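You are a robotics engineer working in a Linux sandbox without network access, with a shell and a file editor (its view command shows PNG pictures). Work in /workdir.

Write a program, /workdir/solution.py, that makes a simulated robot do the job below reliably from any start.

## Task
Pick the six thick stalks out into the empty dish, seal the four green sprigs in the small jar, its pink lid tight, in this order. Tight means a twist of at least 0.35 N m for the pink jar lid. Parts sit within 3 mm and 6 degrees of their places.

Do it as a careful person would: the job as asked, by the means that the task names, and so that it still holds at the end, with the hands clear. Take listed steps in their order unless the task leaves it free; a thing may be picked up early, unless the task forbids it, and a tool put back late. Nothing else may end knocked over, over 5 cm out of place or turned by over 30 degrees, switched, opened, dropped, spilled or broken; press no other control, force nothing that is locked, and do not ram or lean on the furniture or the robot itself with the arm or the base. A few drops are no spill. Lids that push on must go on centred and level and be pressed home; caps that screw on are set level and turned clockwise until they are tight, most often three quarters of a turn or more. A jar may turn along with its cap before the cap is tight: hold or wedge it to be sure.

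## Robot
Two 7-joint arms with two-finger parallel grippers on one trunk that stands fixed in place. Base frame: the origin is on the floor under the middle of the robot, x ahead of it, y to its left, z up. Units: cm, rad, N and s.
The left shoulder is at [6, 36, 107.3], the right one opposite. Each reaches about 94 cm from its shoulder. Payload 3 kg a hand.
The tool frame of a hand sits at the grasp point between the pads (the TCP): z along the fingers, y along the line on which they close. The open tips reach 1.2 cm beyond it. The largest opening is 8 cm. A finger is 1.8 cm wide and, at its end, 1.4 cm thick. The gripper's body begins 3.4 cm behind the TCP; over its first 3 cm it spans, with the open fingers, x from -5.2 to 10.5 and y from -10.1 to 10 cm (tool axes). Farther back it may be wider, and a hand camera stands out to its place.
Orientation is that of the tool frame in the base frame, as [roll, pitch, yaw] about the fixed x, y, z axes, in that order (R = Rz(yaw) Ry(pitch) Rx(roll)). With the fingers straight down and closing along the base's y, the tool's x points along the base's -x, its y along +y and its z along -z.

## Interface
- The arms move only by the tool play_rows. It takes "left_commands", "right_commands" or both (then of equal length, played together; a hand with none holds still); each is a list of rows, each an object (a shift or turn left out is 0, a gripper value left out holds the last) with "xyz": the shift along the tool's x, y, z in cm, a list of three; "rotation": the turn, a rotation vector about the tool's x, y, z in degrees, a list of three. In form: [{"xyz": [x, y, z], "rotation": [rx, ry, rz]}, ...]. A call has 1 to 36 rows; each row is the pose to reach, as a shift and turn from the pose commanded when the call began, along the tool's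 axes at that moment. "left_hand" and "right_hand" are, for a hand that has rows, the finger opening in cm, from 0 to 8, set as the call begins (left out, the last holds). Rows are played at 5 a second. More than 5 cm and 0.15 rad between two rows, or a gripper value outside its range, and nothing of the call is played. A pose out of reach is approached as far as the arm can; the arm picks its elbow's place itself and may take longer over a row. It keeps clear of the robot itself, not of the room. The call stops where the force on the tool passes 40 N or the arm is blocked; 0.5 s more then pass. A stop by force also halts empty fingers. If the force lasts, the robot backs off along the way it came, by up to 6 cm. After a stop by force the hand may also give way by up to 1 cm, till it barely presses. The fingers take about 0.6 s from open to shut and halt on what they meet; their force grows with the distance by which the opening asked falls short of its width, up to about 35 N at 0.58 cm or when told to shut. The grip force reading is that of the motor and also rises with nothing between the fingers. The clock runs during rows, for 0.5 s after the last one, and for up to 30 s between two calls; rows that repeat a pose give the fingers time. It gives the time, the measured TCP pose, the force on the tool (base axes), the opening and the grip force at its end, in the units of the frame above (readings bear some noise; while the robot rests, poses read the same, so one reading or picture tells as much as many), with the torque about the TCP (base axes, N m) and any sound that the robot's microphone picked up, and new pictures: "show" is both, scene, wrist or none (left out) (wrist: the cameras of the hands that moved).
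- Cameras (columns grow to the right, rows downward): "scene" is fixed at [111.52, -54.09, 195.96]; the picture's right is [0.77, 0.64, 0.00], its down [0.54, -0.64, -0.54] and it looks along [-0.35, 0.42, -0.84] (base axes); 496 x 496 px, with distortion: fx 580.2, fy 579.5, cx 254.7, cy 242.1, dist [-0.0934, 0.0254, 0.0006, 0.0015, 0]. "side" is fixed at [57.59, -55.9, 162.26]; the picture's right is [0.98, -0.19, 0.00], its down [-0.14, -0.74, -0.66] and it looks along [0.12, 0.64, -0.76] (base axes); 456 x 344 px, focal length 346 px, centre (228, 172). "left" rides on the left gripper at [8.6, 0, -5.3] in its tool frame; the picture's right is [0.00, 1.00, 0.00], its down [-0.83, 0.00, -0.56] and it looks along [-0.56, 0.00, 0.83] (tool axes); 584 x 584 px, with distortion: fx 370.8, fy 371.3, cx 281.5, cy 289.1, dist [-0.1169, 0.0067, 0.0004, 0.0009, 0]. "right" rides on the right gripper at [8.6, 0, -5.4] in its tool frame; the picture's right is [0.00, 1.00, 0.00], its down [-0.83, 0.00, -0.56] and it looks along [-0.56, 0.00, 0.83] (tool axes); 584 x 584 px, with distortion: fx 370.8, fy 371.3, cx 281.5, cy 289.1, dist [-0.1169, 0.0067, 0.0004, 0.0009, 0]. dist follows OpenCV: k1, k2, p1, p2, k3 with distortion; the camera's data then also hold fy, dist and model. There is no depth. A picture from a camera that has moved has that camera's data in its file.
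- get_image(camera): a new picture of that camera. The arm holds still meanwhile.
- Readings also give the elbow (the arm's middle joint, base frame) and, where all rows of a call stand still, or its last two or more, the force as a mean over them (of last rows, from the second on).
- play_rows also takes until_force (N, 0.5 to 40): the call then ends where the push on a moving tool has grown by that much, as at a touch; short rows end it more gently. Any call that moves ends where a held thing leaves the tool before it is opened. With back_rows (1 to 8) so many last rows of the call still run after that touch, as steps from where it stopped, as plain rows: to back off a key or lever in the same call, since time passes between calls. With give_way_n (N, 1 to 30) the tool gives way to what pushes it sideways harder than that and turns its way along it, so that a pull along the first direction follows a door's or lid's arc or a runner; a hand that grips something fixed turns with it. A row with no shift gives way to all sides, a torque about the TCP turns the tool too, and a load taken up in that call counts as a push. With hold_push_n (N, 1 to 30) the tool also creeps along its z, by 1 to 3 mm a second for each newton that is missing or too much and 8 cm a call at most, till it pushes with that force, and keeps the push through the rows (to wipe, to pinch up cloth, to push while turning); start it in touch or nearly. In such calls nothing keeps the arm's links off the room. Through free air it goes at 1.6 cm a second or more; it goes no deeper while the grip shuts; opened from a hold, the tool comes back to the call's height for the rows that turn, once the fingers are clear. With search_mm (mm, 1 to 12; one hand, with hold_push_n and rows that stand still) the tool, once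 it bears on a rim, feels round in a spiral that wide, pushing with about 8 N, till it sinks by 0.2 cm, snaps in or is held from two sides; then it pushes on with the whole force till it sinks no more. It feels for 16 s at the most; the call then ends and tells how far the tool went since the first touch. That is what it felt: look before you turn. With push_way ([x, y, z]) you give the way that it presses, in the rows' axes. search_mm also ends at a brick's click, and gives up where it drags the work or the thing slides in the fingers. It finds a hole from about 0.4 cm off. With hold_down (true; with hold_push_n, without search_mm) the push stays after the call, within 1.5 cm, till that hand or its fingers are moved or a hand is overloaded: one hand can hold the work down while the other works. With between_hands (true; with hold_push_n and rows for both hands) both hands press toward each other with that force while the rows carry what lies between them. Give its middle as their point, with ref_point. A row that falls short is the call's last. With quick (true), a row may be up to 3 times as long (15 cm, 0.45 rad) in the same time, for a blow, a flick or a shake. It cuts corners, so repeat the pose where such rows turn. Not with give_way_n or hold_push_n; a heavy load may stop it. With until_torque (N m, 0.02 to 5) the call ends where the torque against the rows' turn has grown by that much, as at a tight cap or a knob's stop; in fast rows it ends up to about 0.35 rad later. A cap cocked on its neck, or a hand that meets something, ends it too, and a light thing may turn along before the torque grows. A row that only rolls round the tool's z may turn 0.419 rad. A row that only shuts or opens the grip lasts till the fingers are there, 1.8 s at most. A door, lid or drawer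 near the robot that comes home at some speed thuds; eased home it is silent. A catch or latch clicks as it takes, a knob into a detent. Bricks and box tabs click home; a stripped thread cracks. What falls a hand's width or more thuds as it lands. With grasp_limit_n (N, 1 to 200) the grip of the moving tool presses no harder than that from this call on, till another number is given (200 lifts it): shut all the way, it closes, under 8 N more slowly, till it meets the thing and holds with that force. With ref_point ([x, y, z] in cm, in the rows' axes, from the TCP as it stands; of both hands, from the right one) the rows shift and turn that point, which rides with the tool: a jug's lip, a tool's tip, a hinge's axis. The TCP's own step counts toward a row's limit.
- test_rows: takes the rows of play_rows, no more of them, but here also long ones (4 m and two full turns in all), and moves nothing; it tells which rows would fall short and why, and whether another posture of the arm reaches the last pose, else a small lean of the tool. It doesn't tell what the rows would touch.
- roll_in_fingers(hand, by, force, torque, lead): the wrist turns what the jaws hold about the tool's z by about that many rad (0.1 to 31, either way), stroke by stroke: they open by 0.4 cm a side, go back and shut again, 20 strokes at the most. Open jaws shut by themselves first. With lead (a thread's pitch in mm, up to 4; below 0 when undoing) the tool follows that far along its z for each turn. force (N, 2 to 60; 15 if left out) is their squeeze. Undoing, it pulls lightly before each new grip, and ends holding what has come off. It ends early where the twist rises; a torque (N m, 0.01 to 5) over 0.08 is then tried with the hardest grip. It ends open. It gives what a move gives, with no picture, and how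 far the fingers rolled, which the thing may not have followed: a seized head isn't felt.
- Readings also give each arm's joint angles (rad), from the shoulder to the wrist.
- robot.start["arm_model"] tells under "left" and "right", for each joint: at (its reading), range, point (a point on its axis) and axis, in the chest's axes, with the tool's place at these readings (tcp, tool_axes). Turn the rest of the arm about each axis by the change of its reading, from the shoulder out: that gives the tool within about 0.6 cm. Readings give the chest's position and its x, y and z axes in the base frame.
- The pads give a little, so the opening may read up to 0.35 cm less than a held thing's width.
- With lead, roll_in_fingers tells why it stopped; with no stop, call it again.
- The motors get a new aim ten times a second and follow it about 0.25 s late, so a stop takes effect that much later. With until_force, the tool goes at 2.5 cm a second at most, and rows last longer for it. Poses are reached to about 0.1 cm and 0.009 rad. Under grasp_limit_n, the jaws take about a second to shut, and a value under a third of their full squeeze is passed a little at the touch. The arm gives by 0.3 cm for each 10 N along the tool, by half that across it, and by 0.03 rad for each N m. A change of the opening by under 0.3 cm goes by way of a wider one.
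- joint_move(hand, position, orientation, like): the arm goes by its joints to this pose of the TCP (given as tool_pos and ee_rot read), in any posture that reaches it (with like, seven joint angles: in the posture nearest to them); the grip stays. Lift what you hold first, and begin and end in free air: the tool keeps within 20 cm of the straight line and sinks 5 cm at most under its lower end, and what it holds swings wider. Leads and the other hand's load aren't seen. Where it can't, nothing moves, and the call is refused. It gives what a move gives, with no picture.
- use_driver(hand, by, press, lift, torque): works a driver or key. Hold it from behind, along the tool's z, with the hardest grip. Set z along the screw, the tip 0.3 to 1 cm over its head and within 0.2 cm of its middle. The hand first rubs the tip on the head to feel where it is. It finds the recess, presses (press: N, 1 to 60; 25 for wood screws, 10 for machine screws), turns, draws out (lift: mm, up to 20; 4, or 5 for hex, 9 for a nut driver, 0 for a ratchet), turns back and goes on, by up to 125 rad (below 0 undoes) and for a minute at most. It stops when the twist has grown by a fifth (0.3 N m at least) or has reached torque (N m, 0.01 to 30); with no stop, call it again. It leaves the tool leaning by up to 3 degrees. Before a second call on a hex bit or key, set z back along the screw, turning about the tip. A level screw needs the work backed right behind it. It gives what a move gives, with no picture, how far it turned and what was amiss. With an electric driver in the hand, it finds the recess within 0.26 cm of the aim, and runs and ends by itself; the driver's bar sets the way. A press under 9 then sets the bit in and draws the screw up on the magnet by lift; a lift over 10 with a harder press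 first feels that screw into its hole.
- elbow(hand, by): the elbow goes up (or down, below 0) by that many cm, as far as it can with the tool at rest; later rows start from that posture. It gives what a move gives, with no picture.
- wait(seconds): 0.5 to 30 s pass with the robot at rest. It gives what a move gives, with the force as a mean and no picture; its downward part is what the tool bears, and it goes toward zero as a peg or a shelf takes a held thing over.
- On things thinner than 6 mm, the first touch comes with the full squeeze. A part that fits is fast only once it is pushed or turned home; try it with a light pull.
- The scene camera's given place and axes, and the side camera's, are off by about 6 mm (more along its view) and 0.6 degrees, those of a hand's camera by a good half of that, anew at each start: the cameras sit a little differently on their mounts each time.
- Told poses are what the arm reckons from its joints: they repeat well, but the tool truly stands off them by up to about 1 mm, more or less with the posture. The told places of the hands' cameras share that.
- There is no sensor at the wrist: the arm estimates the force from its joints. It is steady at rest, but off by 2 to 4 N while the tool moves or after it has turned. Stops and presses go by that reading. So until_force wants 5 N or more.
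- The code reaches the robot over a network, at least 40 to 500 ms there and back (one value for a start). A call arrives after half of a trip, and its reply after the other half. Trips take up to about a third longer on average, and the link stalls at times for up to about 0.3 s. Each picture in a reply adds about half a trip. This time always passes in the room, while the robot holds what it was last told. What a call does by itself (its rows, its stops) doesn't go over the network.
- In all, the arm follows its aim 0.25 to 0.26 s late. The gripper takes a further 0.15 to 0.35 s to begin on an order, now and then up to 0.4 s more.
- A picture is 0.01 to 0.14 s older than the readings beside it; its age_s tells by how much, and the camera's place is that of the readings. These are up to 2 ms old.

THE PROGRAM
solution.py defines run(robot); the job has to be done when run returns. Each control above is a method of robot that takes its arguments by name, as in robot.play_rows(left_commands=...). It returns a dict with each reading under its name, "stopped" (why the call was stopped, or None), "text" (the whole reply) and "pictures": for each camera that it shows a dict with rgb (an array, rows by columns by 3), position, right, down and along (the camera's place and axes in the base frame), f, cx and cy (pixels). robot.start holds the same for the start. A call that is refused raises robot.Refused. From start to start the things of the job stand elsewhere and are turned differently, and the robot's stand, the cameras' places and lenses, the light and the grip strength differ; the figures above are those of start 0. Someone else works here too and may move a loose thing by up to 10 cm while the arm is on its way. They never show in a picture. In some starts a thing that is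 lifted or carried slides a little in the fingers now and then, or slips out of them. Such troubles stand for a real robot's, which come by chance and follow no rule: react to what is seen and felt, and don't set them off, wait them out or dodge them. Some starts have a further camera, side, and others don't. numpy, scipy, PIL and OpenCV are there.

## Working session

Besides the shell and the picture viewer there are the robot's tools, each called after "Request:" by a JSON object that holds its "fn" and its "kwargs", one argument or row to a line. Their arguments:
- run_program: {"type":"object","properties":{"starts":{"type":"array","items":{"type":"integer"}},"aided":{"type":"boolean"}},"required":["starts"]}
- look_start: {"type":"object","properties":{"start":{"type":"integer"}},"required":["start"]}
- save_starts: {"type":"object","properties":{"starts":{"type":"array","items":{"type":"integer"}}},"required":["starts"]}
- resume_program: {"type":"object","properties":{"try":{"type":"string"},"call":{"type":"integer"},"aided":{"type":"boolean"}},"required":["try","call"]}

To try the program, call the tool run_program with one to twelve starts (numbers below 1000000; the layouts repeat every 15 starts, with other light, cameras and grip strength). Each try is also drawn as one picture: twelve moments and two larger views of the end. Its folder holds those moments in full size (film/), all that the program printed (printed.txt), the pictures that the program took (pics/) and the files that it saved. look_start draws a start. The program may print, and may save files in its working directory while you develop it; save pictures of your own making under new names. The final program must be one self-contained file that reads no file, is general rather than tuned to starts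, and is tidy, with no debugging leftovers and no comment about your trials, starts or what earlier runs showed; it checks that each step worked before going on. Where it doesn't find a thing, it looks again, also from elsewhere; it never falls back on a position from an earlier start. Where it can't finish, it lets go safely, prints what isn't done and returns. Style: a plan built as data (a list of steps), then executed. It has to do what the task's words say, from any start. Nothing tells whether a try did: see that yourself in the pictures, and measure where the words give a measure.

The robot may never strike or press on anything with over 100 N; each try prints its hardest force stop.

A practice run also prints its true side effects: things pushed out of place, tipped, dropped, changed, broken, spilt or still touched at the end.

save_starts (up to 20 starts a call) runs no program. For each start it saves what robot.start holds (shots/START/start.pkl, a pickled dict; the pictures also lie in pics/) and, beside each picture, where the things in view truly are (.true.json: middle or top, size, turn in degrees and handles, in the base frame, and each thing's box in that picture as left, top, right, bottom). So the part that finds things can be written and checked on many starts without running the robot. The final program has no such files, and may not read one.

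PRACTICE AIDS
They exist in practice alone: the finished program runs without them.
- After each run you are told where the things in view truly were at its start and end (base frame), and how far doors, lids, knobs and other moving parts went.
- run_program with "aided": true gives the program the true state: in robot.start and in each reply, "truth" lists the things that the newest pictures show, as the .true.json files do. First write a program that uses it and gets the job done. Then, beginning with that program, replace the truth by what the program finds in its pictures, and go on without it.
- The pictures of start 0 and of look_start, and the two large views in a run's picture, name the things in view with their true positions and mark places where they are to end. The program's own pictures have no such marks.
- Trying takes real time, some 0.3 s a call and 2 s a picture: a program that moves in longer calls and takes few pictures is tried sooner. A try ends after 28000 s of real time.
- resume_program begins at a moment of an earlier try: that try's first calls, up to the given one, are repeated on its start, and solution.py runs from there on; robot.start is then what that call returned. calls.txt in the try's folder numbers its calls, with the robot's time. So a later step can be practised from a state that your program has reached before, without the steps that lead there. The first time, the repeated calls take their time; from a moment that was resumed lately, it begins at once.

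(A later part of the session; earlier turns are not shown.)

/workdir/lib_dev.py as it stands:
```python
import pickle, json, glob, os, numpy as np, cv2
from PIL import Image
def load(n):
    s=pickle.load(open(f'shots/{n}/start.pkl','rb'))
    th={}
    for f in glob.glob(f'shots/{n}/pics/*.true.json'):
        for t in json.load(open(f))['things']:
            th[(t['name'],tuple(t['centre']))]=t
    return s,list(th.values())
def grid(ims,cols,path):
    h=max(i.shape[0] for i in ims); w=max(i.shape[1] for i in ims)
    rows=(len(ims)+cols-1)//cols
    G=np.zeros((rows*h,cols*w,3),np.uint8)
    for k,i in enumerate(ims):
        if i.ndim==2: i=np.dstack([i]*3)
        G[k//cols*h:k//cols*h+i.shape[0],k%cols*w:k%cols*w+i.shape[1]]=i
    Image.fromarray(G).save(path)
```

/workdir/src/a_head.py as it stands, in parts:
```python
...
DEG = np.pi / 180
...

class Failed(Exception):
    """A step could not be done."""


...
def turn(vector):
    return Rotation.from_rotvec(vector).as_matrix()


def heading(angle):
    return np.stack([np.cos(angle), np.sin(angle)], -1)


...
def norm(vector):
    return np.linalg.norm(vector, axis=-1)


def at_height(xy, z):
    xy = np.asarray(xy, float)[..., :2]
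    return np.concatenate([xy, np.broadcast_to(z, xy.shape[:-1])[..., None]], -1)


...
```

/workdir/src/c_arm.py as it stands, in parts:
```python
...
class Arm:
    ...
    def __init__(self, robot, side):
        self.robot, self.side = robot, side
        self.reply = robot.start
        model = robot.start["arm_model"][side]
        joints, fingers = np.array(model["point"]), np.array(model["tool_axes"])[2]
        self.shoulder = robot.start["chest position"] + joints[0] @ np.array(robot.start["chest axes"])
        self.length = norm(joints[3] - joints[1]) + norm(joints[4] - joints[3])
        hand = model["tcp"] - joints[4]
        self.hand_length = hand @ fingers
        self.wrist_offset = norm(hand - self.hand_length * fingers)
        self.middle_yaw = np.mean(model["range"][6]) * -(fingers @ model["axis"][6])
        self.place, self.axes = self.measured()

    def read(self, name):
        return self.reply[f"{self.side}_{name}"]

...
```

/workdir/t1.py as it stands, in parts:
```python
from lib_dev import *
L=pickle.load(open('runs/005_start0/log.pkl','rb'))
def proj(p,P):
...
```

```bash
cd /workdir; cat runs/00[78]_*/printed.txt | cut -c1-200
cat > src/b_view.py <<'E'


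# ---------------------------------------------------------------- pictures

class View:
    """A picture from a hand camera. mount is that camera's correction, shared by all its views."""

    def __init__(self, picture, mount, tool_pose, opening):
        self.rgb = np.ascontiguousarray(picture["rgb"], np.uint8)
        self.mount, self.tool_pose = mount, tool_pose
        self.told_place = np.array(picture["position"], float)
        self.told_axes = np.array([picture[name] for name in ("right", "down", "along")], float).T
        self.lens = np.array([[picture["f"], 0, picture["cx"]],
                              [0, picture.get("fy", picture["f"]), picture["cy"]], [0, 0, 1]])
        self.distortion = np.array(picture.get("dist", np.zeros(5)), float)
        self.clear = self.past_gripper(opening)

    def pose(self):
        return self.told_place + self.told_axes @ self.mount[:3], self.told_axes @ turn(self.mount[3:])

    @property
    def eye(self):
        return self.pose()[0]

    def project(self, points):
        place, axes = self.pose()
        local = (np.asarray(points, np.float32) - np.float32(place)) @ np.float32(axes)
        depth = np.maximum(local[..., 2], 1e-3)
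        x, y = np.clip(local[..., 0] / depth, -2, 2), np.clip(local[..., 1] / depth, -2, 2)
        k1, k2, p1, p2, k3 = self.distortion.tolist()
        r2 = np.minimum(x * x + y * y, 2.5)
        gain = 1 + r2 * (k1 + r2 * (k2 + r2 * k3))
        x, y = x * gain + 2 * p1 * x * y + p2 * (r2 + 2 * x * x), y * gain + 2 * p2 * x * y + p1 * (r2 + 2 * y * y)
        return np.stack([x, y], -1) * np.float32(self.lens.diagonal()[:2]) + np.float32(self.lens[:2, 2])

    def own_rays(self, pixels):
        flat = cv2.undistortPointsIter(np.float64(pixels).reshape(-1, 1, 2), self.lens, self.distortion,
                                       None, None, (cv2.TERM_CRITERIA_COUNT, 20, 0))
        rays = at_height(flat.reshape(-1, 2), 1.0)
        return rays / norm(rays)[:, None]

    def on_level(self, pixels, z):
        place, axes = self.pose()
        rays = self.own_rays(pixels) @ axes.T
        return place + rays * ((z - place[2]) / np.minimum(rays[:, 2:], -1e-3))

    def past_gripper(self, opening):
        """The mask of the pixels that the gripper does not cover."""
        place, axes = self.tool_pose
        mask = np.ones(self.rgb.shape[:2], np.uint8)
        profile = [(0, 1.2), (1.4, 1.2), (0, -0.7), (2.7, -2.4), (2.7, -3.4), (0, -3.4)]
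        for side in (-1, 1):
            corners = np.array([(x, side * (opening / 2 + y), z) for x in (-1.05, 1.05) for y, z in profile])
            cv2.fillConvexPoly(mask, cv2.convexHull(np.int32(self.project(place + corners @ axes.T))), 0)
        edge = self.project(place + np.array([(2.4, y, -3.4) for y in (-4, 0, 4)]) @ axes.T)
        mask[int(edge[:, 1].min()):] = 0
        return cv2.erode(mask, np.ones((25, 25), np.uint8))

    def sample(self, points, image=None):
        """The image's values at a 2-D array of points, and whether each point is in sight."""
        pixels = self.project(points)
        values = cv2.remap(self.rgb if image is None else image, pixels, None, cv2.INTER_LINEAR,
                           borderMode=cv2.BORDER_REPLICATE)
        return values, cv2.remap(self.clear, pixels, None, cv2.INTER_NEAREST) > 0


class Grid:
    """A level patch of square cells; rows run along its first axis, columns along its second."""

    def __init__(self, centre, half, cell, yaw=0.0):
        self.centre, self.cell = np.array(centre[:2], float), cell
        self.axes = np.array([heading(yaw), heading(yaw + np.pi / 2)])
        self.middle = np.round(np.broadcast_to(half, 2) / cell).astype(int)
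        self.shape = tuple(2 * self.middle + 1)
        self.xy = self.place(np.moveaxis(np.indices(self.shape), 0, -1))

    def place(self, index):
        return self.centre + (np.asarray(index) - self.middle) * self.cell @ self.axes

    def index(self, xy):
        return (np.asarray(xy)[..., :2] - self.centre) @ self.axes.T / self.cell + self.middle

    def lookup(self, values, xy):
        index = np.clip(np.round(self.index(xy)).astype(int), 0, np.array(self.shape) - 1)
        return values[index[..., 0], index[..., 1]]


def crossing(view_a, rays_a, view_b, rays_b):
    """Where pairs of rays come closest, and by what angle they miss each other."""
    (eye_a, axes_a), (eye_b, axes_b) = view_a.pose(), view_b.pose()
    a, b, base = rays_a @ axes_a.T, rays_b @ axes_b.T, eye_b - eye_a
    normal = np.cross(a, b)
    size = np.maximum(norm(normal), 1e-6)
    far_a, far_b = ((np.cross(base, ray) * normal).sum(1) / size ** 2 for ray in (b, a))
    return eye_a + a * far_a[:, None], normal @ base / size / np.hypot(far_a, far_b)


def calibrate(views):
    """Correct the cameras' mounts from points matched between views. Returns those points."""
    sift, matcher = cv2.SIFT_create(1500, contrastThreshold=0.02), cv2.BFMatcher()
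    found = [(view, *sift.detectAndCompute(cv2.cvtColor(view.rgb, cv2.COLOR_RGB2GRAY), view.clear))
             for view in views]
    found = [(view, view.own_rays([k.pt for k in keys]), marks) for view, keys, marks in found if len(keys) > 9]
    pairs = []
    for (view_a, rays_a, marks_a), (view_b, rays_b, marks_b) in itertools.combinations(found, 2):
        if not 3 < norm(view_a.eye - view_b.eye) < 45:
            continue
        best = [m for m, second in matcher.knnMatch(marks_a, marks_b, 2) if m.distance < 0.75 * second.distance]
        a, b = rays_a[[m.queryIdx for m in best]], rays_b[[m.trainIdx for m in best]]
        points, miss = crossing(view_a, a, view_b, b)
        good = (abs(miss) < 0.04) & (points[:, 2] > -10) & (points[:, 2] < min(view_a.eye[2], view_b.eye[2]) - 10)
        if good.sum() > 5:
            pairs.append((view_a, a[good], view_b, b[good]))
    if not pairs:
        return np.zeros((0, 3))
    mounts = list({id(view.mount): view.mount for view in views}.values())
    spread = np.tile([0.25] * 3 + [0.005] * 3, len(mounts))

    def misses(change):
        for mount, values in zip(mounts, (change * spread).reshape(-1, 6)):
            mount[:] = values
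        return np.concatenate([crossing(*pair)[1] for pair in pairs])

    change = np.concatenate(mounts) / spread
    for scale in (0.02, 0.008, 0.003, 0.002, 0.002):
        weight = 1 / np.hypot(1, misses(change) / scale) ** 2 / 0.004
        change = least_squares(lambda c: np.concatenate([misses(c) * weight, c]), change + 1e-3,
                               diff_step=1e-3, max_nfev=3, method="dogbox").x
    good = abs(misses(change)) < 0.003
    return np.concatenate([crossing(*pair)[0] for pair in pairs])[good]
E
python3 - <<'E'
s=open('/workdir/src/b_view.py').read()
old=s[s.index("        weight = 1 / np.hypot"):s.index("    good = abs(misses(change))")]
new='''        miss = misses(change)
        weight = 1 / (1 + (miss / scale) ** 2) / 0.004
        slopes = np.array([(misses(change + 0.01 * step) - miss) / 0.01 * weight for step in np.eye(len(change))])
        change -= np.linalg.solve(slopes @ slopes.T + np.eye(len(change)), slopes @ (miss * weight) + change)
'''
open('/workdir/src/b_view.py','w').write(s.replace(old,new))
E
cat > dev.py <<'E'
from lib_dev import *
import time
for _f in sorted(glob.glob('src/*.py')): exec(compile(open(_f).read(),_f,'exec'))
RUNS=sorted(glob.glob('runs/00[678]_start*'),key=lambda r:int(r.split('start')[1])%15)
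def data(r,cal=True):
    L=pickle.load(open(r+'/log.pkl','rb'))
    M={s:np.zeros(6) for s in('left','right')}
    if cal: M=pickle.load(open('v/cal_%s.pkl'%os.path.basename(r),'rb'))
    V=[]
    for l in L:
        v=View(l['pic'],M[l['cam']],l['pose'],l['width']); v.tag=l['tag']; v.cam=l['cam']; V.append(v)
    T={}
    for l in L:
        for t in l['truth'] or []:
            ts=T.setdefault(t['name'],[])
            if not any(norm(np.subtract(t['centre'],o['centre']))<.5 for o in ts): ts.append(t)
    return V,T,M
E
cat > t2.py <<'E'
from dev import *
np.set_printoptions(precision=2,suppress=True,linewidth=200)
def liderr(V,T):
    c=np.array(T['pink jar lid'][0]['centre']); out=[]
    for v in V:
        if v.tag in('start','over'): continue
        g=Grid(c,5,.05); im,ok=v.sample(at_height(g.xy,76.8))
        if not ok.all(): continue
        im=im.astype(float); m=(im[...,0]>im[...,1]*1.2+10)&(im[...,2]>im[...,1]*1.0)
        out.append(norm(g.xy[m].mean(0)-c[:2]))
    return np.array(out)
for r in RUNS:
    V,T,M=data(r,False); e0=liderr(V,T); t=time.time()
    P=calibrate([v for v in V if v.tag!='jar']); t=time.time()-t
    pickle.dump(M,open('v/cal_%s.pkl'%os.path.basename(r),'wb'))
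    z=P[:,2]; tr=T['picking tray'][0]; z=z[(z>74)&(z<78)&(norm(P[:,:2]-tr['centre'][:2])>20)]
    print(r[-2:],len(P),'%.1fs'%t,M['left'][:3],M['left'][3:]/DEG,M['right'][:3],M['right'][3:]/DEG,'z %.2f'%np.median(z),len(z),'lid %.2f -> %.2f'%(e0.mean(),liderr(V,T).mean()))
E
python3 t2.py
```

```text
t0 798 2.6s [ 0.29  0.24 -0.65] [-0.02  0.34 -0.25] [-0.03 -0.1   0.49] [-0.22 -0.25  0.06] z 76.00 297 lid 0.58 -> 0.13
31 1013 2.7s [0.07 0.04 0.36] [-0.07  0.38  0.1 ] [-0.09 -0.24 -0.41] [ 0.29 -0.09 -0.08] z 76.10 455 lid 0.32 -> 0.19
t2 841 2.6s [ 0.25  0.11 -0.55] [ 0.04  0.03 -0.15] [ 0.01 -0.04 -0.05] [-0.02 -0.08 -0.21] z 75.94 424 lid 0.32 -> 0.10
33 790 2.5s [-0.29 -0.17  0.04] [ 0.09  0.09 -0.02] [-0.34  0.18 -0.3 ] [ 0.1  -0.45  0.2 ] z 75.94 326 lid 0.44 -> 0.13
34 1016 2.6s [-0.3   0.04  0.25] [-0.49  0.17  0.09] [-0.23  0.13  0.02] [-0.1  -0.2  -0.17] z 76.35 320 lid 0.50 -> 0.47
35 928 2.6s [-0.15 -0.04 -0.05] [-0.19  0.36 -0.2 ] [-0.06  0.07  0.31] [-0.31 -0.13 -0.18] z 76.43 321 lid 0.37 -> 0.43
36 998 2.6s [ 0.28  0.01 -0.04] [-0.16 -0.1  -0.09] [ 0.1  -0.11 -0.15] [ 0.12 -0.3   0.11] z 75.94 417 lid 0.25 -> 0.08
37 1045 2.9s [-0.23  0.22 -0.27] [ 0.01  0.05 -0.15] [-0.09 -0.02 -0.29] [ 0.03 -0.24  0.18] z 76.03 412 lid 0.29 -> 0.08
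38 809 2.7s [-0.11  0.09 -0.31] [-0.21  0.18 -0.  ] [0.08 0.06 0.16] [-0.24  0.25  0.01] z 76.38 359 lid 0.29 -> 0.26
39 1139 2.6s [ 0.12 -0.01  0.27] [-0.21 -0.12 -0.55] [ 0.07  0.01 -0.31] [-0.57 -0.06  0.2 ] z 76.04 507 lid 1.24 -> 0.92
40 624 2.3s [ 0.07 -0.28  0.34] [ 0.2   0.09 -0.24] [-0.09 -0.06 -0.54] [-0.2  -0.08 -0.01] z 76.06 255 lid 0.93 -> 0.67
41 827 2.7s [0.11 0.14 0.24] [0.29 0.25 0.39] [-0.33  0.2  -0.11] [-0.16  0.13 -0.18] z 76.21 304 lid 0.46 -> 0.40
42 811 2.6s [-0.13 -0.06  0.44] [-0.24 -0.21 -0.14] [-0.12 -0.09  0.27] [-0.02 -0.01  0.3 ] z 76.59 289 lid 0.98 -> 0.79
43 974 2.8s [-0.45 -0.01 -0.1 ] [-0.3  -0.17  0.02] [-0.19 -0.14 -0.05] [-0.27  0.19 -0.  ] z 75.96 308 lid 0.55 -> 0.07
44 878 3.0s [-0.22 -0.08  0.44] [-0.24  0.07  0.36] [ 0.17  0.23 -0.25] [-0.1  -0.1  -0.18] z 76.32 341 lid 1.21 -> 1.12
```

```bash
cd /workdir; cat > t3.py <<'E'
from dev import *
np.set_printoptions(precision=2,suppress=True,linewidth=200)
ims=[]
for r in [RUNS[i] for i in (0,4,5,12,14,7)]:
    V,T,M=data(r,False)
    P=calibrate([v for v in V if v.tag!='jar'])
    z=P[:,2]; tr=T['picking tray'][0]; z=z[(norm(P[:,:2]-tr['centre'][:2])>20)]
    print(np.histogram(z,np.arange(75,78,.15))[0])
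    vs=[v for v in V if v.cam=='left']
    G=[]
    for v in vs:
        g=np.log(cv2.GaussianBlur(v.rgb.mean(2).astype('f4'),(0,0),.8)+10)
        G.append(np.hypot(*np.gradient(g)))
    G=np.clip(np.median(G,0)*2500,0,255).astype('u1')
    im=cv2.resize(np.dstack([G]*3)[350:550,30:540],None,fx=1.6,fy=1.6,interpolation=cv2.INTER_CUBIC)
    v=vs[3]; p,R=v.tool_pose
    for s in(-1,1):
        for q in[(.9,4,1.2),(.9,5.4,1.2),(-.9,4,-.6),(.9,4,-.6),(-.9,4,1.2)]:
            u=(v.project(p+R@(np.array(q)*[1,s,1]))-[30,350]+.5)*1.6-.5
            cv2.circle(im,tuple(np.int32(u.round())),2,(255,0,0),-1)
    ims.append(im)
grid(ims,2,'v/a.png')
E
python3 t3.py
```

```text
[ 0  1  4  8 15 75 64 10  8 29 11  4  7  7 10 11 12  7  4]
[ 0  2  3  2  1  5  9 64 65 60 43 23 11  5  4  9  1  3  4]
[ 1  2  4  4  1  1 14 42 50 69 35 22  8  6  5  9 13 14 12]
[ 0  0  1  0  3  2  9 14 18 68 52 52 30 10  6  8  5  3  3]
[ 0  2  1  4  7  1 12 87 63 48 24 17 15  9  8  7 12  5  9]
[ 0  4  4  4 27 93 80 59 30 25 10  7  8 14 12 15  6  7  1]
```

View /workdir/v/a.png

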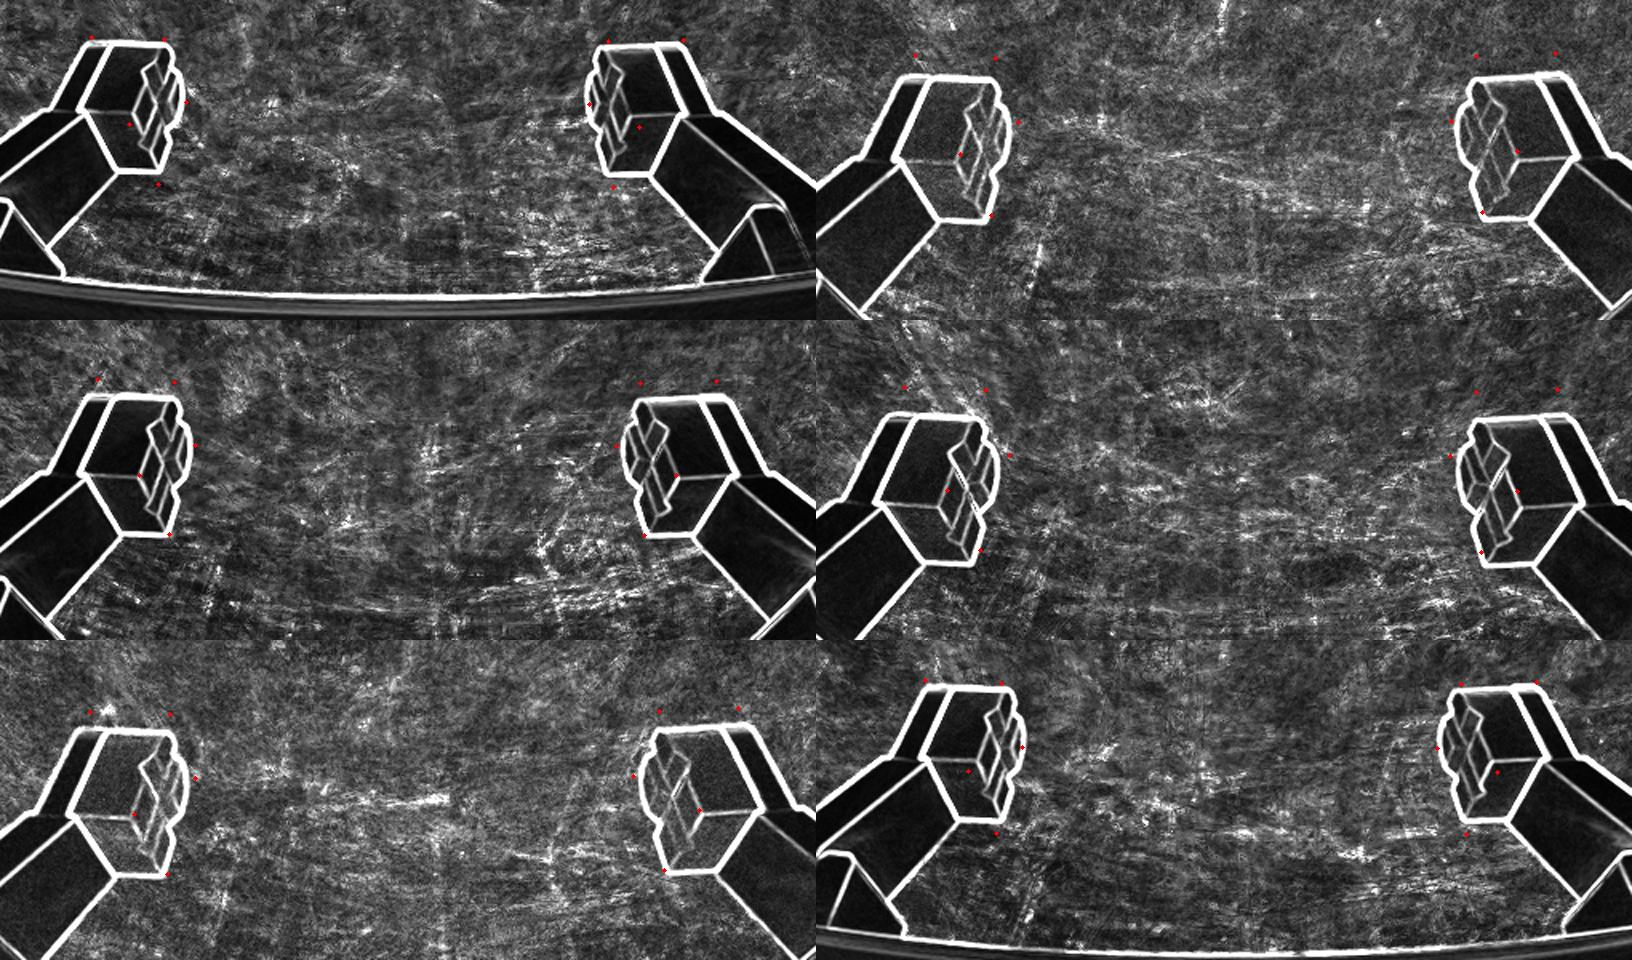

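```bash
cd /workdir; cat > t4.py <<'E'
from dev import *
np.set_printoptions(precision=2,suppress=True,linewidth=200)
def model(s,w=8.):
    a,zt,yo,zo,yp,zp,yo2,yi2,b,y0=s
    E=[((a,y0+.1,zt),(a,yo-.1,zt)),((a,yo,zt-.1),(a,yo,zo)),((a,yo,zo),(b,yo2,-1.6)),((a,yp,zt-.1),(a,yp,zp)),((a,yp,zp),(b,yi2,-1.6)),((a,yp,zp),(-a,yp,zp)),((-a,y0,zp),(-a,yp,zp)),((-a,yp,zp),(-b,yi2,-1.6))]
    P=np.concatenate([np.linspace(p,q,10) for p,q in E])+[0,w/2,0]
    return np.concatenate([P,P*[1,-1,1]])
D=[]
for r in RUNS:
    V,T,M=data(r,False)
    P=calibrate(V)
    z=P[:,2]; tr=T['picking tray'][0]; z=z[(norm(P[:,:2]-tr['centre'][:2])>20)&(P[:,1]>tr['centre'][1])]
    zs=np.arange(75,77,.02); z0=zs[np.exp(-((z[:,None]-zs)/.15)**2).sum(0).argmax()]
    vs=[v for v in V if v.cam=='left']; v=vs[0]
    M['left'][:3]+=v.told_axes.T@np.array([0,0,76-z0])
    G=np.median([np.hypot(*np.gradient(np.log(cv2.GaussianBlur(u.rgb.mean(2).astype('f4'),(0,0),.8)+10))) for u in vs],0)
    D.append((v,np.minimum(G,.15),M['left'].copy()))
def score(v,G,s):
    p,R=v.tool_pose; u=v.project(p+model(s)@R.T).astype(float)
    return ndimage.map_coordinates(G,u.T[::-1],order=1).mean()
s=np.array([.88,1.15,1.4,-.55,1.0,-.6,2.05,1.65,.97,.1])
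for sig in(4,2,1,1,.7):
    Gs=[cv2.GaussianBlur(G,(0,0),sig) for v,G,m in D]
    out=[]
    for (v,_,m),G in zip(D,Gs):
        def f(t): v.mount[:3]=t; return -score(v,G,s)
        x=v.mount[:3].copy(); x=minimize(f,x,method='Nelder-Mead',options=dict(initial_simplex=x+np.vstack([np.zeros(3),np.eye(3)*.1]),xatol=1e-3)).x; f(x); out.append(x-m[:3])
    out=np.array(out); print(sig,out.mean(0),out.std(0))
    for v,_,m in D: v.mount[:3]-=out.mean(0)
    r=minimize(lambda s:-sum(score(v,G,s) for (v,_,m),G in zip(D,Gs)),s,method='Nelder-Mead',options=dict(initial_simplex=s+np.vstack([np.zeros(10),np.eye(10)*.05]),maxfev=1200)); s=r.x; print(s,r.fun/15)
print(out.T)
E
python3 t4.py
```

```text
4 [-0.    0.06 -0.23] [0.03 0.04 0.05]
[ 0.95  0.93  1.41 -0.36  0.86 -0.47  2.14  1.3   1.01  0.08] -0.06013430754343669
2 [0.01 0.   0.01] [0.03 0.03 0.04]
[ 0.96  0.92  1.39 -0.41  0.87 -0.47  2.17  1.34  0.98  0.11] -0.08828550179799398
1 [0.01 0.   0.  ] [0.03 0.03 0.04]
[ 0.97  0.92  1.38 -0.43  0.87 -0.46  2.18  1.35  0.98  0.14] -0.11350401242574056
1 [ 0.01  0.   -0.  ] [0.03 0.03 0.04]
[ 0.98  0.92  1.37 -0.43  0.85 -0.47  2.19  1.36  0.97  0.85] -0.11434914271036783
0.7 [ 0.01 -0.    0.01] [0.03 0.03 0.04]
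[ 0.98  0.92  1.37 -0.44  0.86 -0.47  2.21  1.36  0.97  0.85] -0.12169075806935628
[[ 0.07  0.06  0.01 -0.02  0.01  0.03 -0.02 -0.01  0.02 -0.04 -0.05 -0.02  0.    0.01  0.04]
 [-0.02  0.02 -0.02 -0.01 -0.02 -0.04 -0.    0.02 -0.04  0.05 -0.02  0.03 -0.02  0.02  0.06]
 [ 0.01  0.07  0.01 -0.02  0.07  0.04  0.01  0.   -0.08 -0.08  0.01  0.06 -0.05  0.01  0.02]]
```

```bash
cd /workdir; python3 - <<'E'
s=open('/workdir/src/b_view.py').read()
s=s.replace("self.mount, self.tool_pose = mount, tool_pose","self.mount, self.tool_pose, self.opening = mount, tool_pose, opening")
s=s.replace("self.clear = self.past_gripper(opening)","""self.clear = self.past_gripper()
        self.light = np.log(cv2.GaussianBlur(np.float32(self.rgb.mean(2)), (0, 0), 0.8) + 10)""")
s=s.replace("def past_gripper(self, opening):","def past_gripper(self):").replace("side * (opening / 2 + y)","side * (self.opening / 2 + y)")
s=s.replace("np.ones((25, 25), np.uint8))","np.ones((15, 15), np.uint8))")
s=s.replace('''def calibrate(views):
    """Correct the cameras' mounts from points matched between views. Returns those points."""
''','''def sight_fingers(views):
    """Shift one camera's mount till the fingers' edges, the same in all its views, fall into place."""
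    view = views[0]
    place, axes = view.tool_pose
    outline = np.concatenate([np.linspace(a, b, 10) for line in FINGER_EDGES for a, b in zip(line, line[1:])])
    outline[:, 1] += view.opening / 2
    outline = place + np.concatenate([outline, outline * (1, -1, 1)]) @ axes.T
    edges = np.minimum(np.median([np.hypot(*np.gradient(v.light)) for v in views], 0), 0.15)
    view.mount[:] = 0

    def fit(shift, image):
        pixels = view.project(outline - (shift @ view.told_axes.T)[..., None, :])
        return pixel_values(image, pixels).mean(-1)

    shifts = np.array(list(itertools.product(np.arange(-1.2, 1.3, 0.12), repeat=3)))
    shift = shifts[fit(shifts, blur(edges, 2)).argmax()]
    edges = blur(edges, 0.8)
    view.mount[:3] = climb(lambda s: fit(s, edges), shift, 0.06)[0]
    return view, outline, view.project(outline)


def calibrate(views):
    """Correct the cameras' mounts by the fingers and by points matched between views. Returns those points."""
    mounts = list({id(view.mount): view.mount for view in views}.values())
    fingers = [sight_fingers([view for view in views if view.mount is mount]) for mount in mounts]
    for view in views:
        view.clear = view.past_gripper()
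''')
s=s.replace('''    mounts = list({id(view.mount): view.mount for view in views}.values())
    spread''','''    spread''')
s=s.replace('''        return np.concatenate([crossing(*pair)[1] for pair in pairs])
''','''        return np.concatenate([crossing(*pair)[1] for pair in pairs] + [
            (view.project(outline) - pixels).ravel() / view.lens[0, 0] for view, outline, pixels in fingers])
''')
s=s.replace('''    good = abs(misses(change)) < 0.003
    return np.concatenate([crossing(*pair)[0] for pair in pairs])[good]
''','''    good = abs(misses(change)) < 0.003
    points = np.concatenate([crossing(*pair)[0] for pair in pairs])
    return points[good[:len(points)]]
''')
s=s.replace('''class View:''','''def blur(image, sigma):
    return cv2.GaussianBlur(np.float32(image), (0, 0), sigma)


def pixel_values(image, pixels):
    return ndimage.map_coordinates(image, [pixels[..., 1], pixels[..., 0]], order=1, mode="nearest")


class View:''').replace("cv2.GaussianBlur(np.float32(self.rgb.mean(2)), (0, 0), 0.8)","blur(self.rgb.mean(2), 0.8)")
open('/workdir/src/b_view.py','w').write(s)
s=open('/workdir/src/a_head.py').read()
s=s.replace('''

class Failed''','''
# Edges of a finger as its camera sees them, in tool axes, with y counted from the pad.
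FINGER_EDGES = [[(0.98, 0.25, 0.92), (0.98, 1.37, 0.92), (0.98, 1.37, -0.44), (0.97, 2.21, -1.6)],
                [(0.98, 0.86, 0.82), (0.98, 0.86, -0.47), (0.97, 1.36, -1.6)],
                [(0.98, 0.86, -0.47), (-0.98, 0.86, -0.47), (-0.97, 1.36, -1.6)]]


class Failed''')
s+='''

def climb(score, start, step):
    """The nearest maximum of score, and its value."""
    start = np.asarray(start, float)
    corners = start + np.vstack([np.zeros(len(start)), np.eye(len(start)) * step])
    best = minimize(lambda x: -score(x), start, method="Nelder-Mead",
                    options={"initial_simplex": corners, "xatol": 0.003, "fatol": 1.0})
    return best.x, -best.fun
'''
open('/workdir/src/a_head.py','w').write(s)
E
sed -i "s/'z %.2f'%np.median(z)/'z %.2f'%np.arange(75,77,.02)[np.exp(-((z[:,None]-np.arange(75,77,.02))\/.15)**2).sum(0).argmax()]/" t2.py; python3 t2.py | cut -d']' -f1,5; cat > t3.py <<'E'
from dev import *
import warnings; warnings.simplefilter('ignore')
ims=[]
for i in (0,7,9,12):
    V,T,M=data(RUNS[i]); tr=T['picking tray'][0]
    g=Grid(np.add(tr['centre'],[5,0,0]),(26,46),.11,tr['yaw']*DEG)
    for z in(76.3,80.5):
        S=[v.sample(at_height(g.xy,z)) for v in V if v.tag in('mid','over')]
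        ims.append(np.nan_to_num(np.nanmedian([np.where(ok[...,None],im,np.nan) for im,ok in S],0)).astype('u1'))
grid(ims[:4]+ims[4::2],2,'v/a.png')
E
python3 t3.py
```

```text
t0 843 2.8s [ 0.38  0.26 -0.77] z 75.98 327 lid 0.58 -> 0.16
31 1040 2.9s [0.09 0.07 0.46] z 76.02 477 lid 0.32 -> 0.14
t2 856 2.8s [ 0.27  0.15 -0.71] z 76.04 420 lid 0.32 -> 0.13
33 790 2.7s [-0.33 -0.11 -0.22] z 76.02 316 lid 0.44 -> 0.24
34 1036 2.8s [-0.28 -0.08  0.48] z 75.96 332 lid 0.50 -> 0.33
35 991 3.1s [-0.13 -0.13  0.06] z 76.22 351 lid 0.37 -> 0.39
36 967 3.0s [ 0.25 -0.01 -0.17] z 76.00 418 lid 0.25 -> 0.12
37 1009 3.1s [-0.25  0.28 -0.43] z 76.12 408 lid 0.29 -> 0.15
38 782 3.0s [-0.1  -0.   -0.41] z 76.06 361 lid 0.29 -> 0.24
39 1126 3.3s [ 0.14 -0.02  0.24] z 76.06 511 lid 1.24 -> 1.10
40 653 3.1s [ 0.02 -0.28  0.29] z 76.08 252 lid 0.93 -> 0.71
41 738 2.8s [-0.02  0.15  0.38] z 76.18 268 lid 0.46 -> 0.36
42 886 3.2s [-0.1  -0.3   0.79] z 76.06 358 lid 0.98 -> 0.63
43 983 3.2s [-0.46  0.05 -0.26] z 76.04 315 lid 0.55 -> 0.15
44 841 3.1s [-0.19 -0.11  0.62] z 76.14 369 lid 1.21 -> 1.15
```

View /workdir/v/a.png

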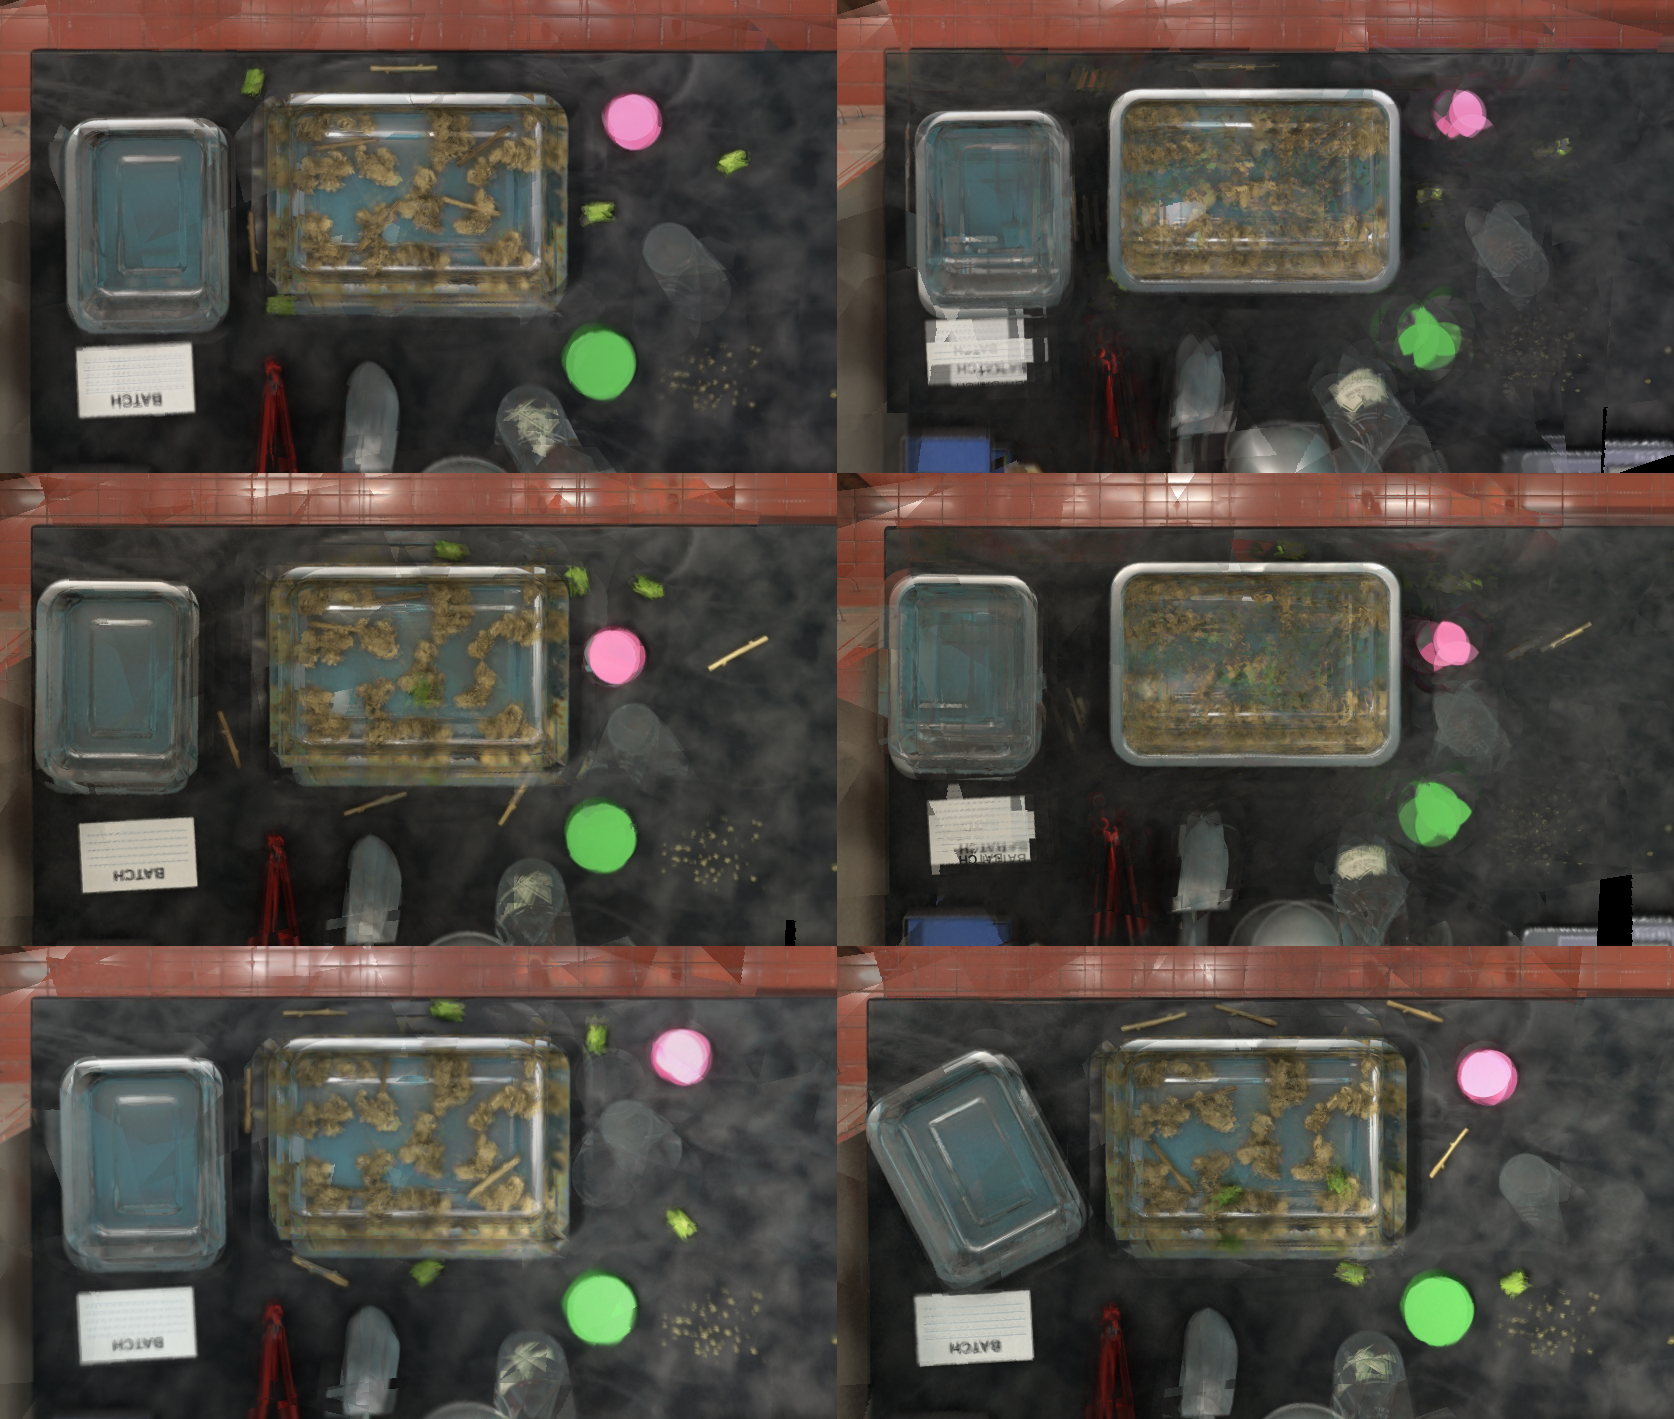

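```bash
cd /workdir; cat > t3.py <<'E'
from dev import *
import warnings; warnings.simplefilter('ignore')
ims=[]
for i in (0,2,8,9):
    V,T,M=data(RUNS[i]); tr=T['picking tray'][0]
    g=Grid(tr['centre'],(9.5,14),.05,tr['yaw']*DEG)
    S=[v.sample(at_height(g.xy,76.65)) for v in V if v.tag in('tray',)]
    im=np.nan_to_num(np.nanmedian([np.where(ok[...,None],im,np.nan) for im,ok in S],0))
    im=np.clip(im*1.5,0,255).astype('u1')
    H=[]
    for s,ok in S:
        s=blur(s,1.2); R,G,B=s[...,0],s[...,1],s[...,2]
        h=(R-G)/np.maximum(R-B,1); m=((R-B)>.25*R)&ok
        H.append(np.where(ok,np.where(m,h-np.median(h[m]),-.15),np.nan))
        if i in(0,2): print(np.percentile(h[m],[10,50,90]).round(3),np.percentile(((R-B)/R)[m],[10,50,90]).round(2))
    h=np.nan_to_num(np.nanmedian(H,0))
    for t in T['thick stalk']:
        for e in(-1,1):
            q=g.index(np.array(t['centre'][:2])+e*(t['size'][0]/2+.4)*heading(t['yaw']*DEG)); cv2.circle(im,(int(q[1]),int(q[0])),3,(255,0,0),-1)
    ims+=[im,np.clip(S[0][0]*1.5,0,255).astype('u1'),cv2.applyColorMap(np.clip(128+h*900,0,255).astype('u1'),cv2.COLORMAP_TURBO)[...,::-1]]
grid(ims,3,'v/a.png')
E
python3 t3.py
```

```text
[0.268 0.324 0.358] [0.32 0.42 0.47]
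[0.278 0.325 0.36 ] [0.32 0.41 0.46]
[0.305 0.347 0.393] [0.29 0.38 0.44]
[0.307 0.346 0.385] [0.3  0.4  0.45]
[0.34  0.392 0.455] [0.28 0.51 0.58]
[0.314 0.401 0.466] [0.27 0.48 0.58]
[0.279 0.388 0.439] [0.29 0.52 0.61]
[0.321 0.397 0.451] [0.28 0.51 0.59]
```

View /workdir/v/a.png

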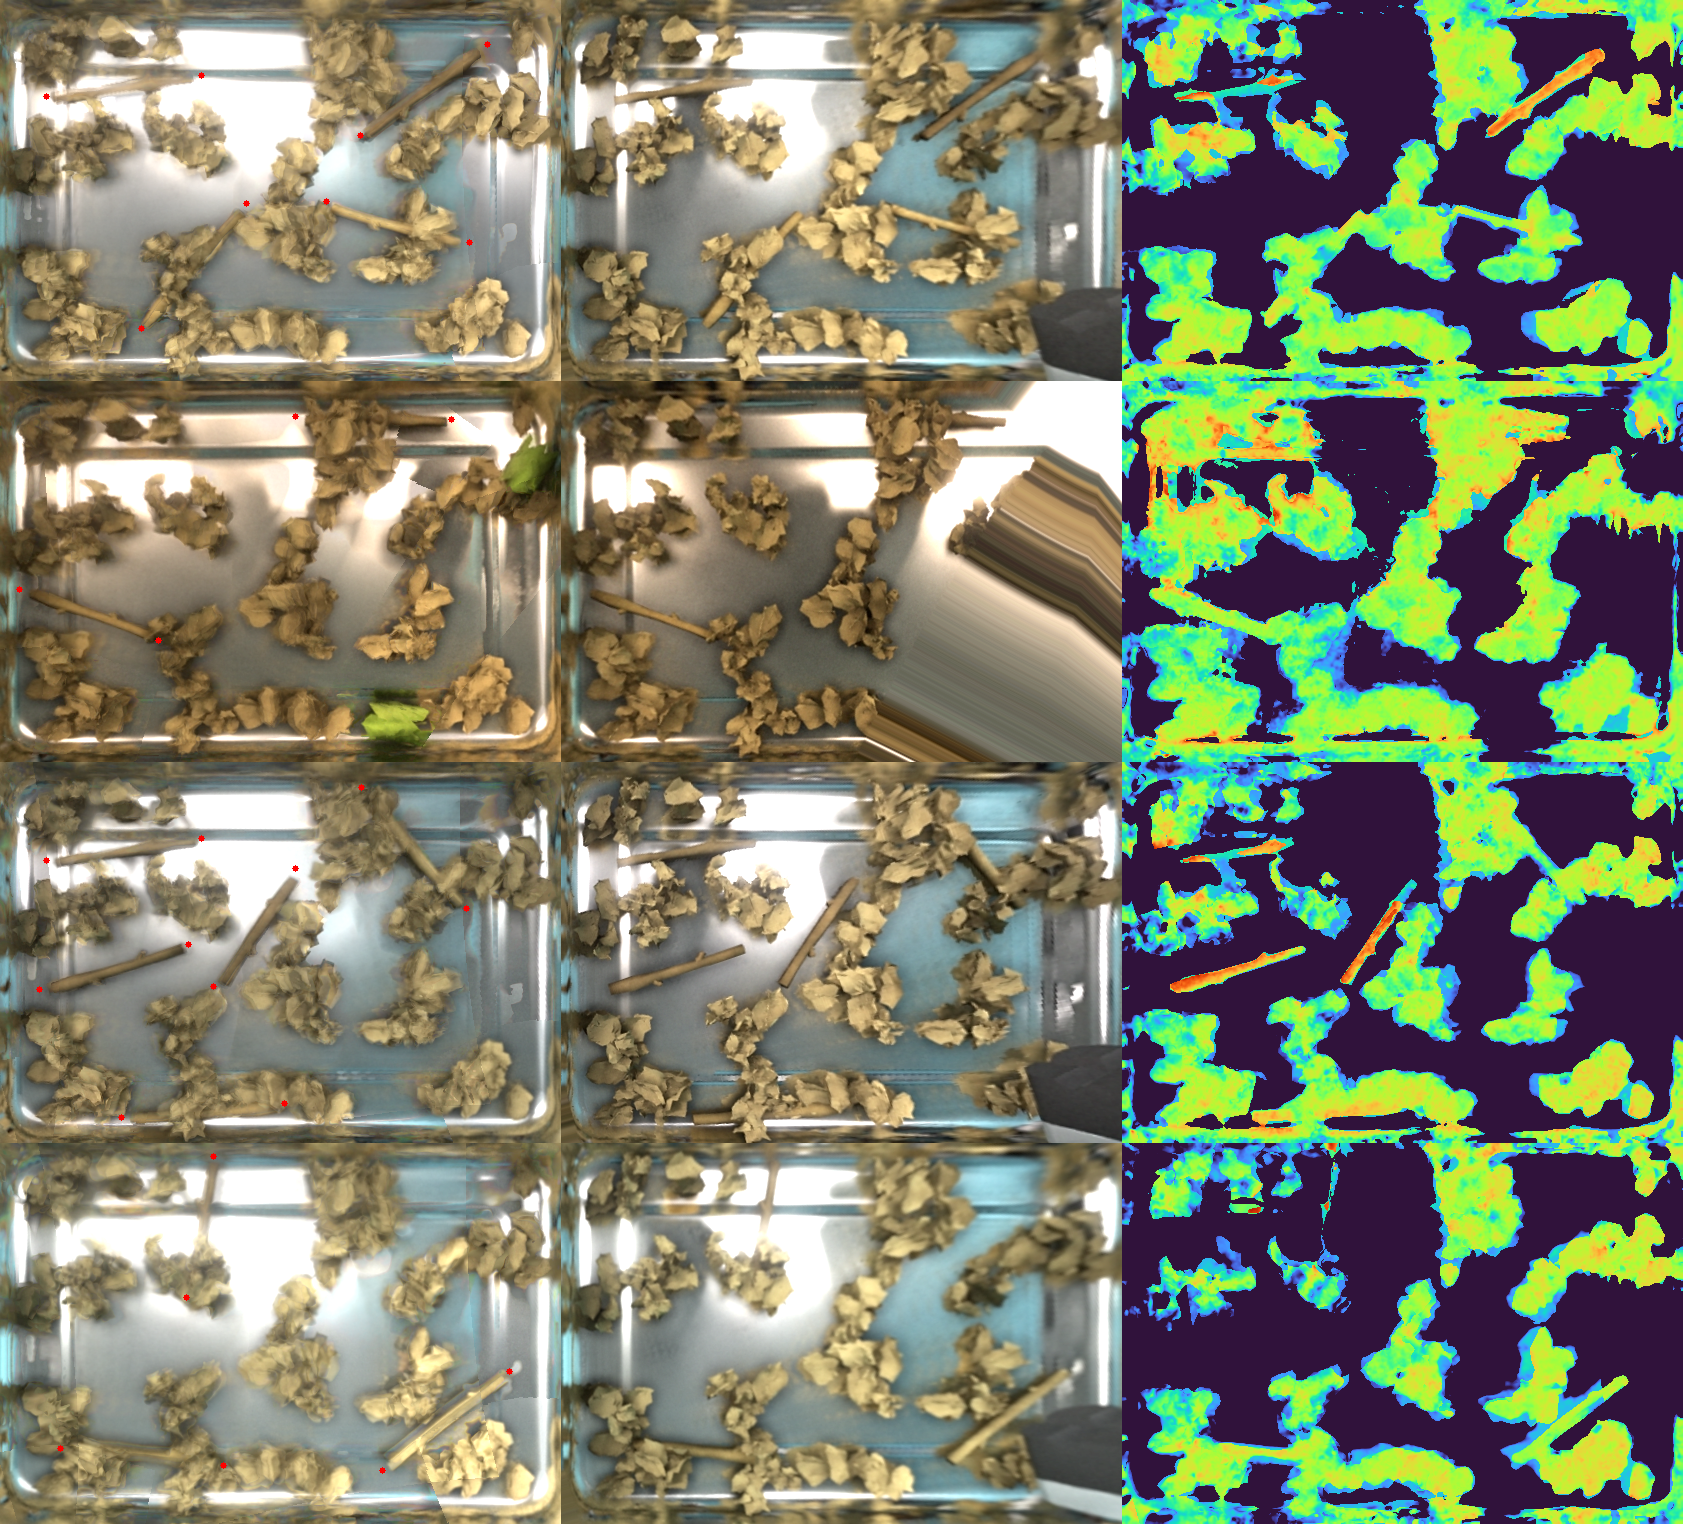

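```bash
cd /workdir; cat > t3.py <<'E'
from dev import *
np.set_printoptions(precision=2,suppress=True,linewidth=220)
def outline(hx,hy,r):
    P=[];N=[]
    for k,(sx,sy) in enumerate([(1,1),(-1,1),(-1,-1),(1,-1)]):
        c=np.array([sx*(hx-r),sy*(hy-r)]); n=heading(k*np.pi/2+np.linspace(0,np.pi/2,8)); P+=list(c+r*n); N+=list(n)
        c2=c*([-1,1] if k%2==0 else [1,-1]); P+=list(np.linspace(c,c2,16)+r*n[-1]); N+=[n[-1]]*16
    return np.array(P),np.array(N)
for i in(0,2,7,9,13):
    V,T,M=data(RUNS[i])
    for nm,z in(('picking tray',80.4),('empty steel dish',78.9)):
        t=T[nm][0]
        def sc(x):
            P,N=outline(*x[4:]); A=np.array([heading(x[2]),heading(x[2]+np.pi/2)]); P=P@A+x[:2]; N=N@A; tot=0;n=0
            for v in V:
                if v.tag!='mid': continue
                Q=at_height(np.array([P-.12*N,P+.12*N]),x[3]); ok=v.sample(Q)[1].all(0); a=pixel_values(v.light,v.project(Q))
                tot+=(np.tanh((a[0]-a[1])/1.)*ok).sum(); n+=ok.sum()
            return tot/n
        x=[*t['centre'][:2],t['yaw']*DEG,z,t['size'][0]/2,t['size'][1]/2,3]
        y,s=climb(sc,x,[.1,.1,.01,.2,.1,.1,.3]); print(nm[:5],y[:3]-x[:3],y[3:],round(s,2))
# mean appearance of the jar in (r,z)
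ims=[]
for nm in('sample jar','open packing jar'):
  acc=0
  for i in range(15):
    V,T,M=data(RUNS[i]); c=np.array(T[nm][0]['centre'][:2])
    r,z=np.meshgrid(np.arange(1.5,4.5,.02),np.arange(87.5,75.5,-.02))
    for v in V:
        if v.tag not in(('jar',) if nm[0]=='s' else ('mid',)): continue
        rid=np.clip(v.light-blur(v.light,2.5),-.1,.1)
        for a in np.arange(0,6.28,.2):
            s,ok=v.sample(at_height(c+r[...,None]*heading(a),z),rid); acc=acc+s*ok
  k=np.unravel_index(acc.argmax(),acc.shape); print(nm,r[k],z[k])
  ims.append(np.clip(128+acc/acc.max()*127,0,255).astype('u1'))
V,T,M=data(RUNS[9]); ims=[np.hstack(ims)]+[v.rgb[60:400,140:440] for v in V[-2:]]+[data(RUNS[14])[0][-1].rgb[60:400,140:440]]
grid(ims,4,'v/a.png')
E
python3 t3.py
```

```text
picki [ 0.07 -0.1   0.  ] [80.29 11.31 15.99  3.53] 0.6
empty [ 0.12 -0.1  -0.01] [78.75  8.51 11.35  3.48] 0.58
picki [0.01 0.02 0.01] [80.25 11.29 16.    3.48] 0.69
empty [0.01 0.14 0.01] [78.72  8.49 11.29  3.49] 0.68
picki [0.06 0.01 0.  ] [80.41 11.25 15.95  3.43] 0.62
empty [0.15 0.17 0.01] [78.86  8.47 11.26  3.42] 0.68
picki [-0.13  0.02 -0.  ] [80.33 11.21 16.07  3.63] 0.53
empty [-0.2   0.11  0.01] [78.93  8.48 11.18  3.5 ] 0.56
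picki [ 0.02 -0.01  0.  ] [80.35 11.27 15.96  3.42] 0.64
empty [ 0.02  0.11 -0.  ] [78.82  8.48 11.29  3.4 ] 0.65
sample jar 2.580000000000001 84.64000000000057
open packing jar 3.4800000000000018 76.28000000000223
```

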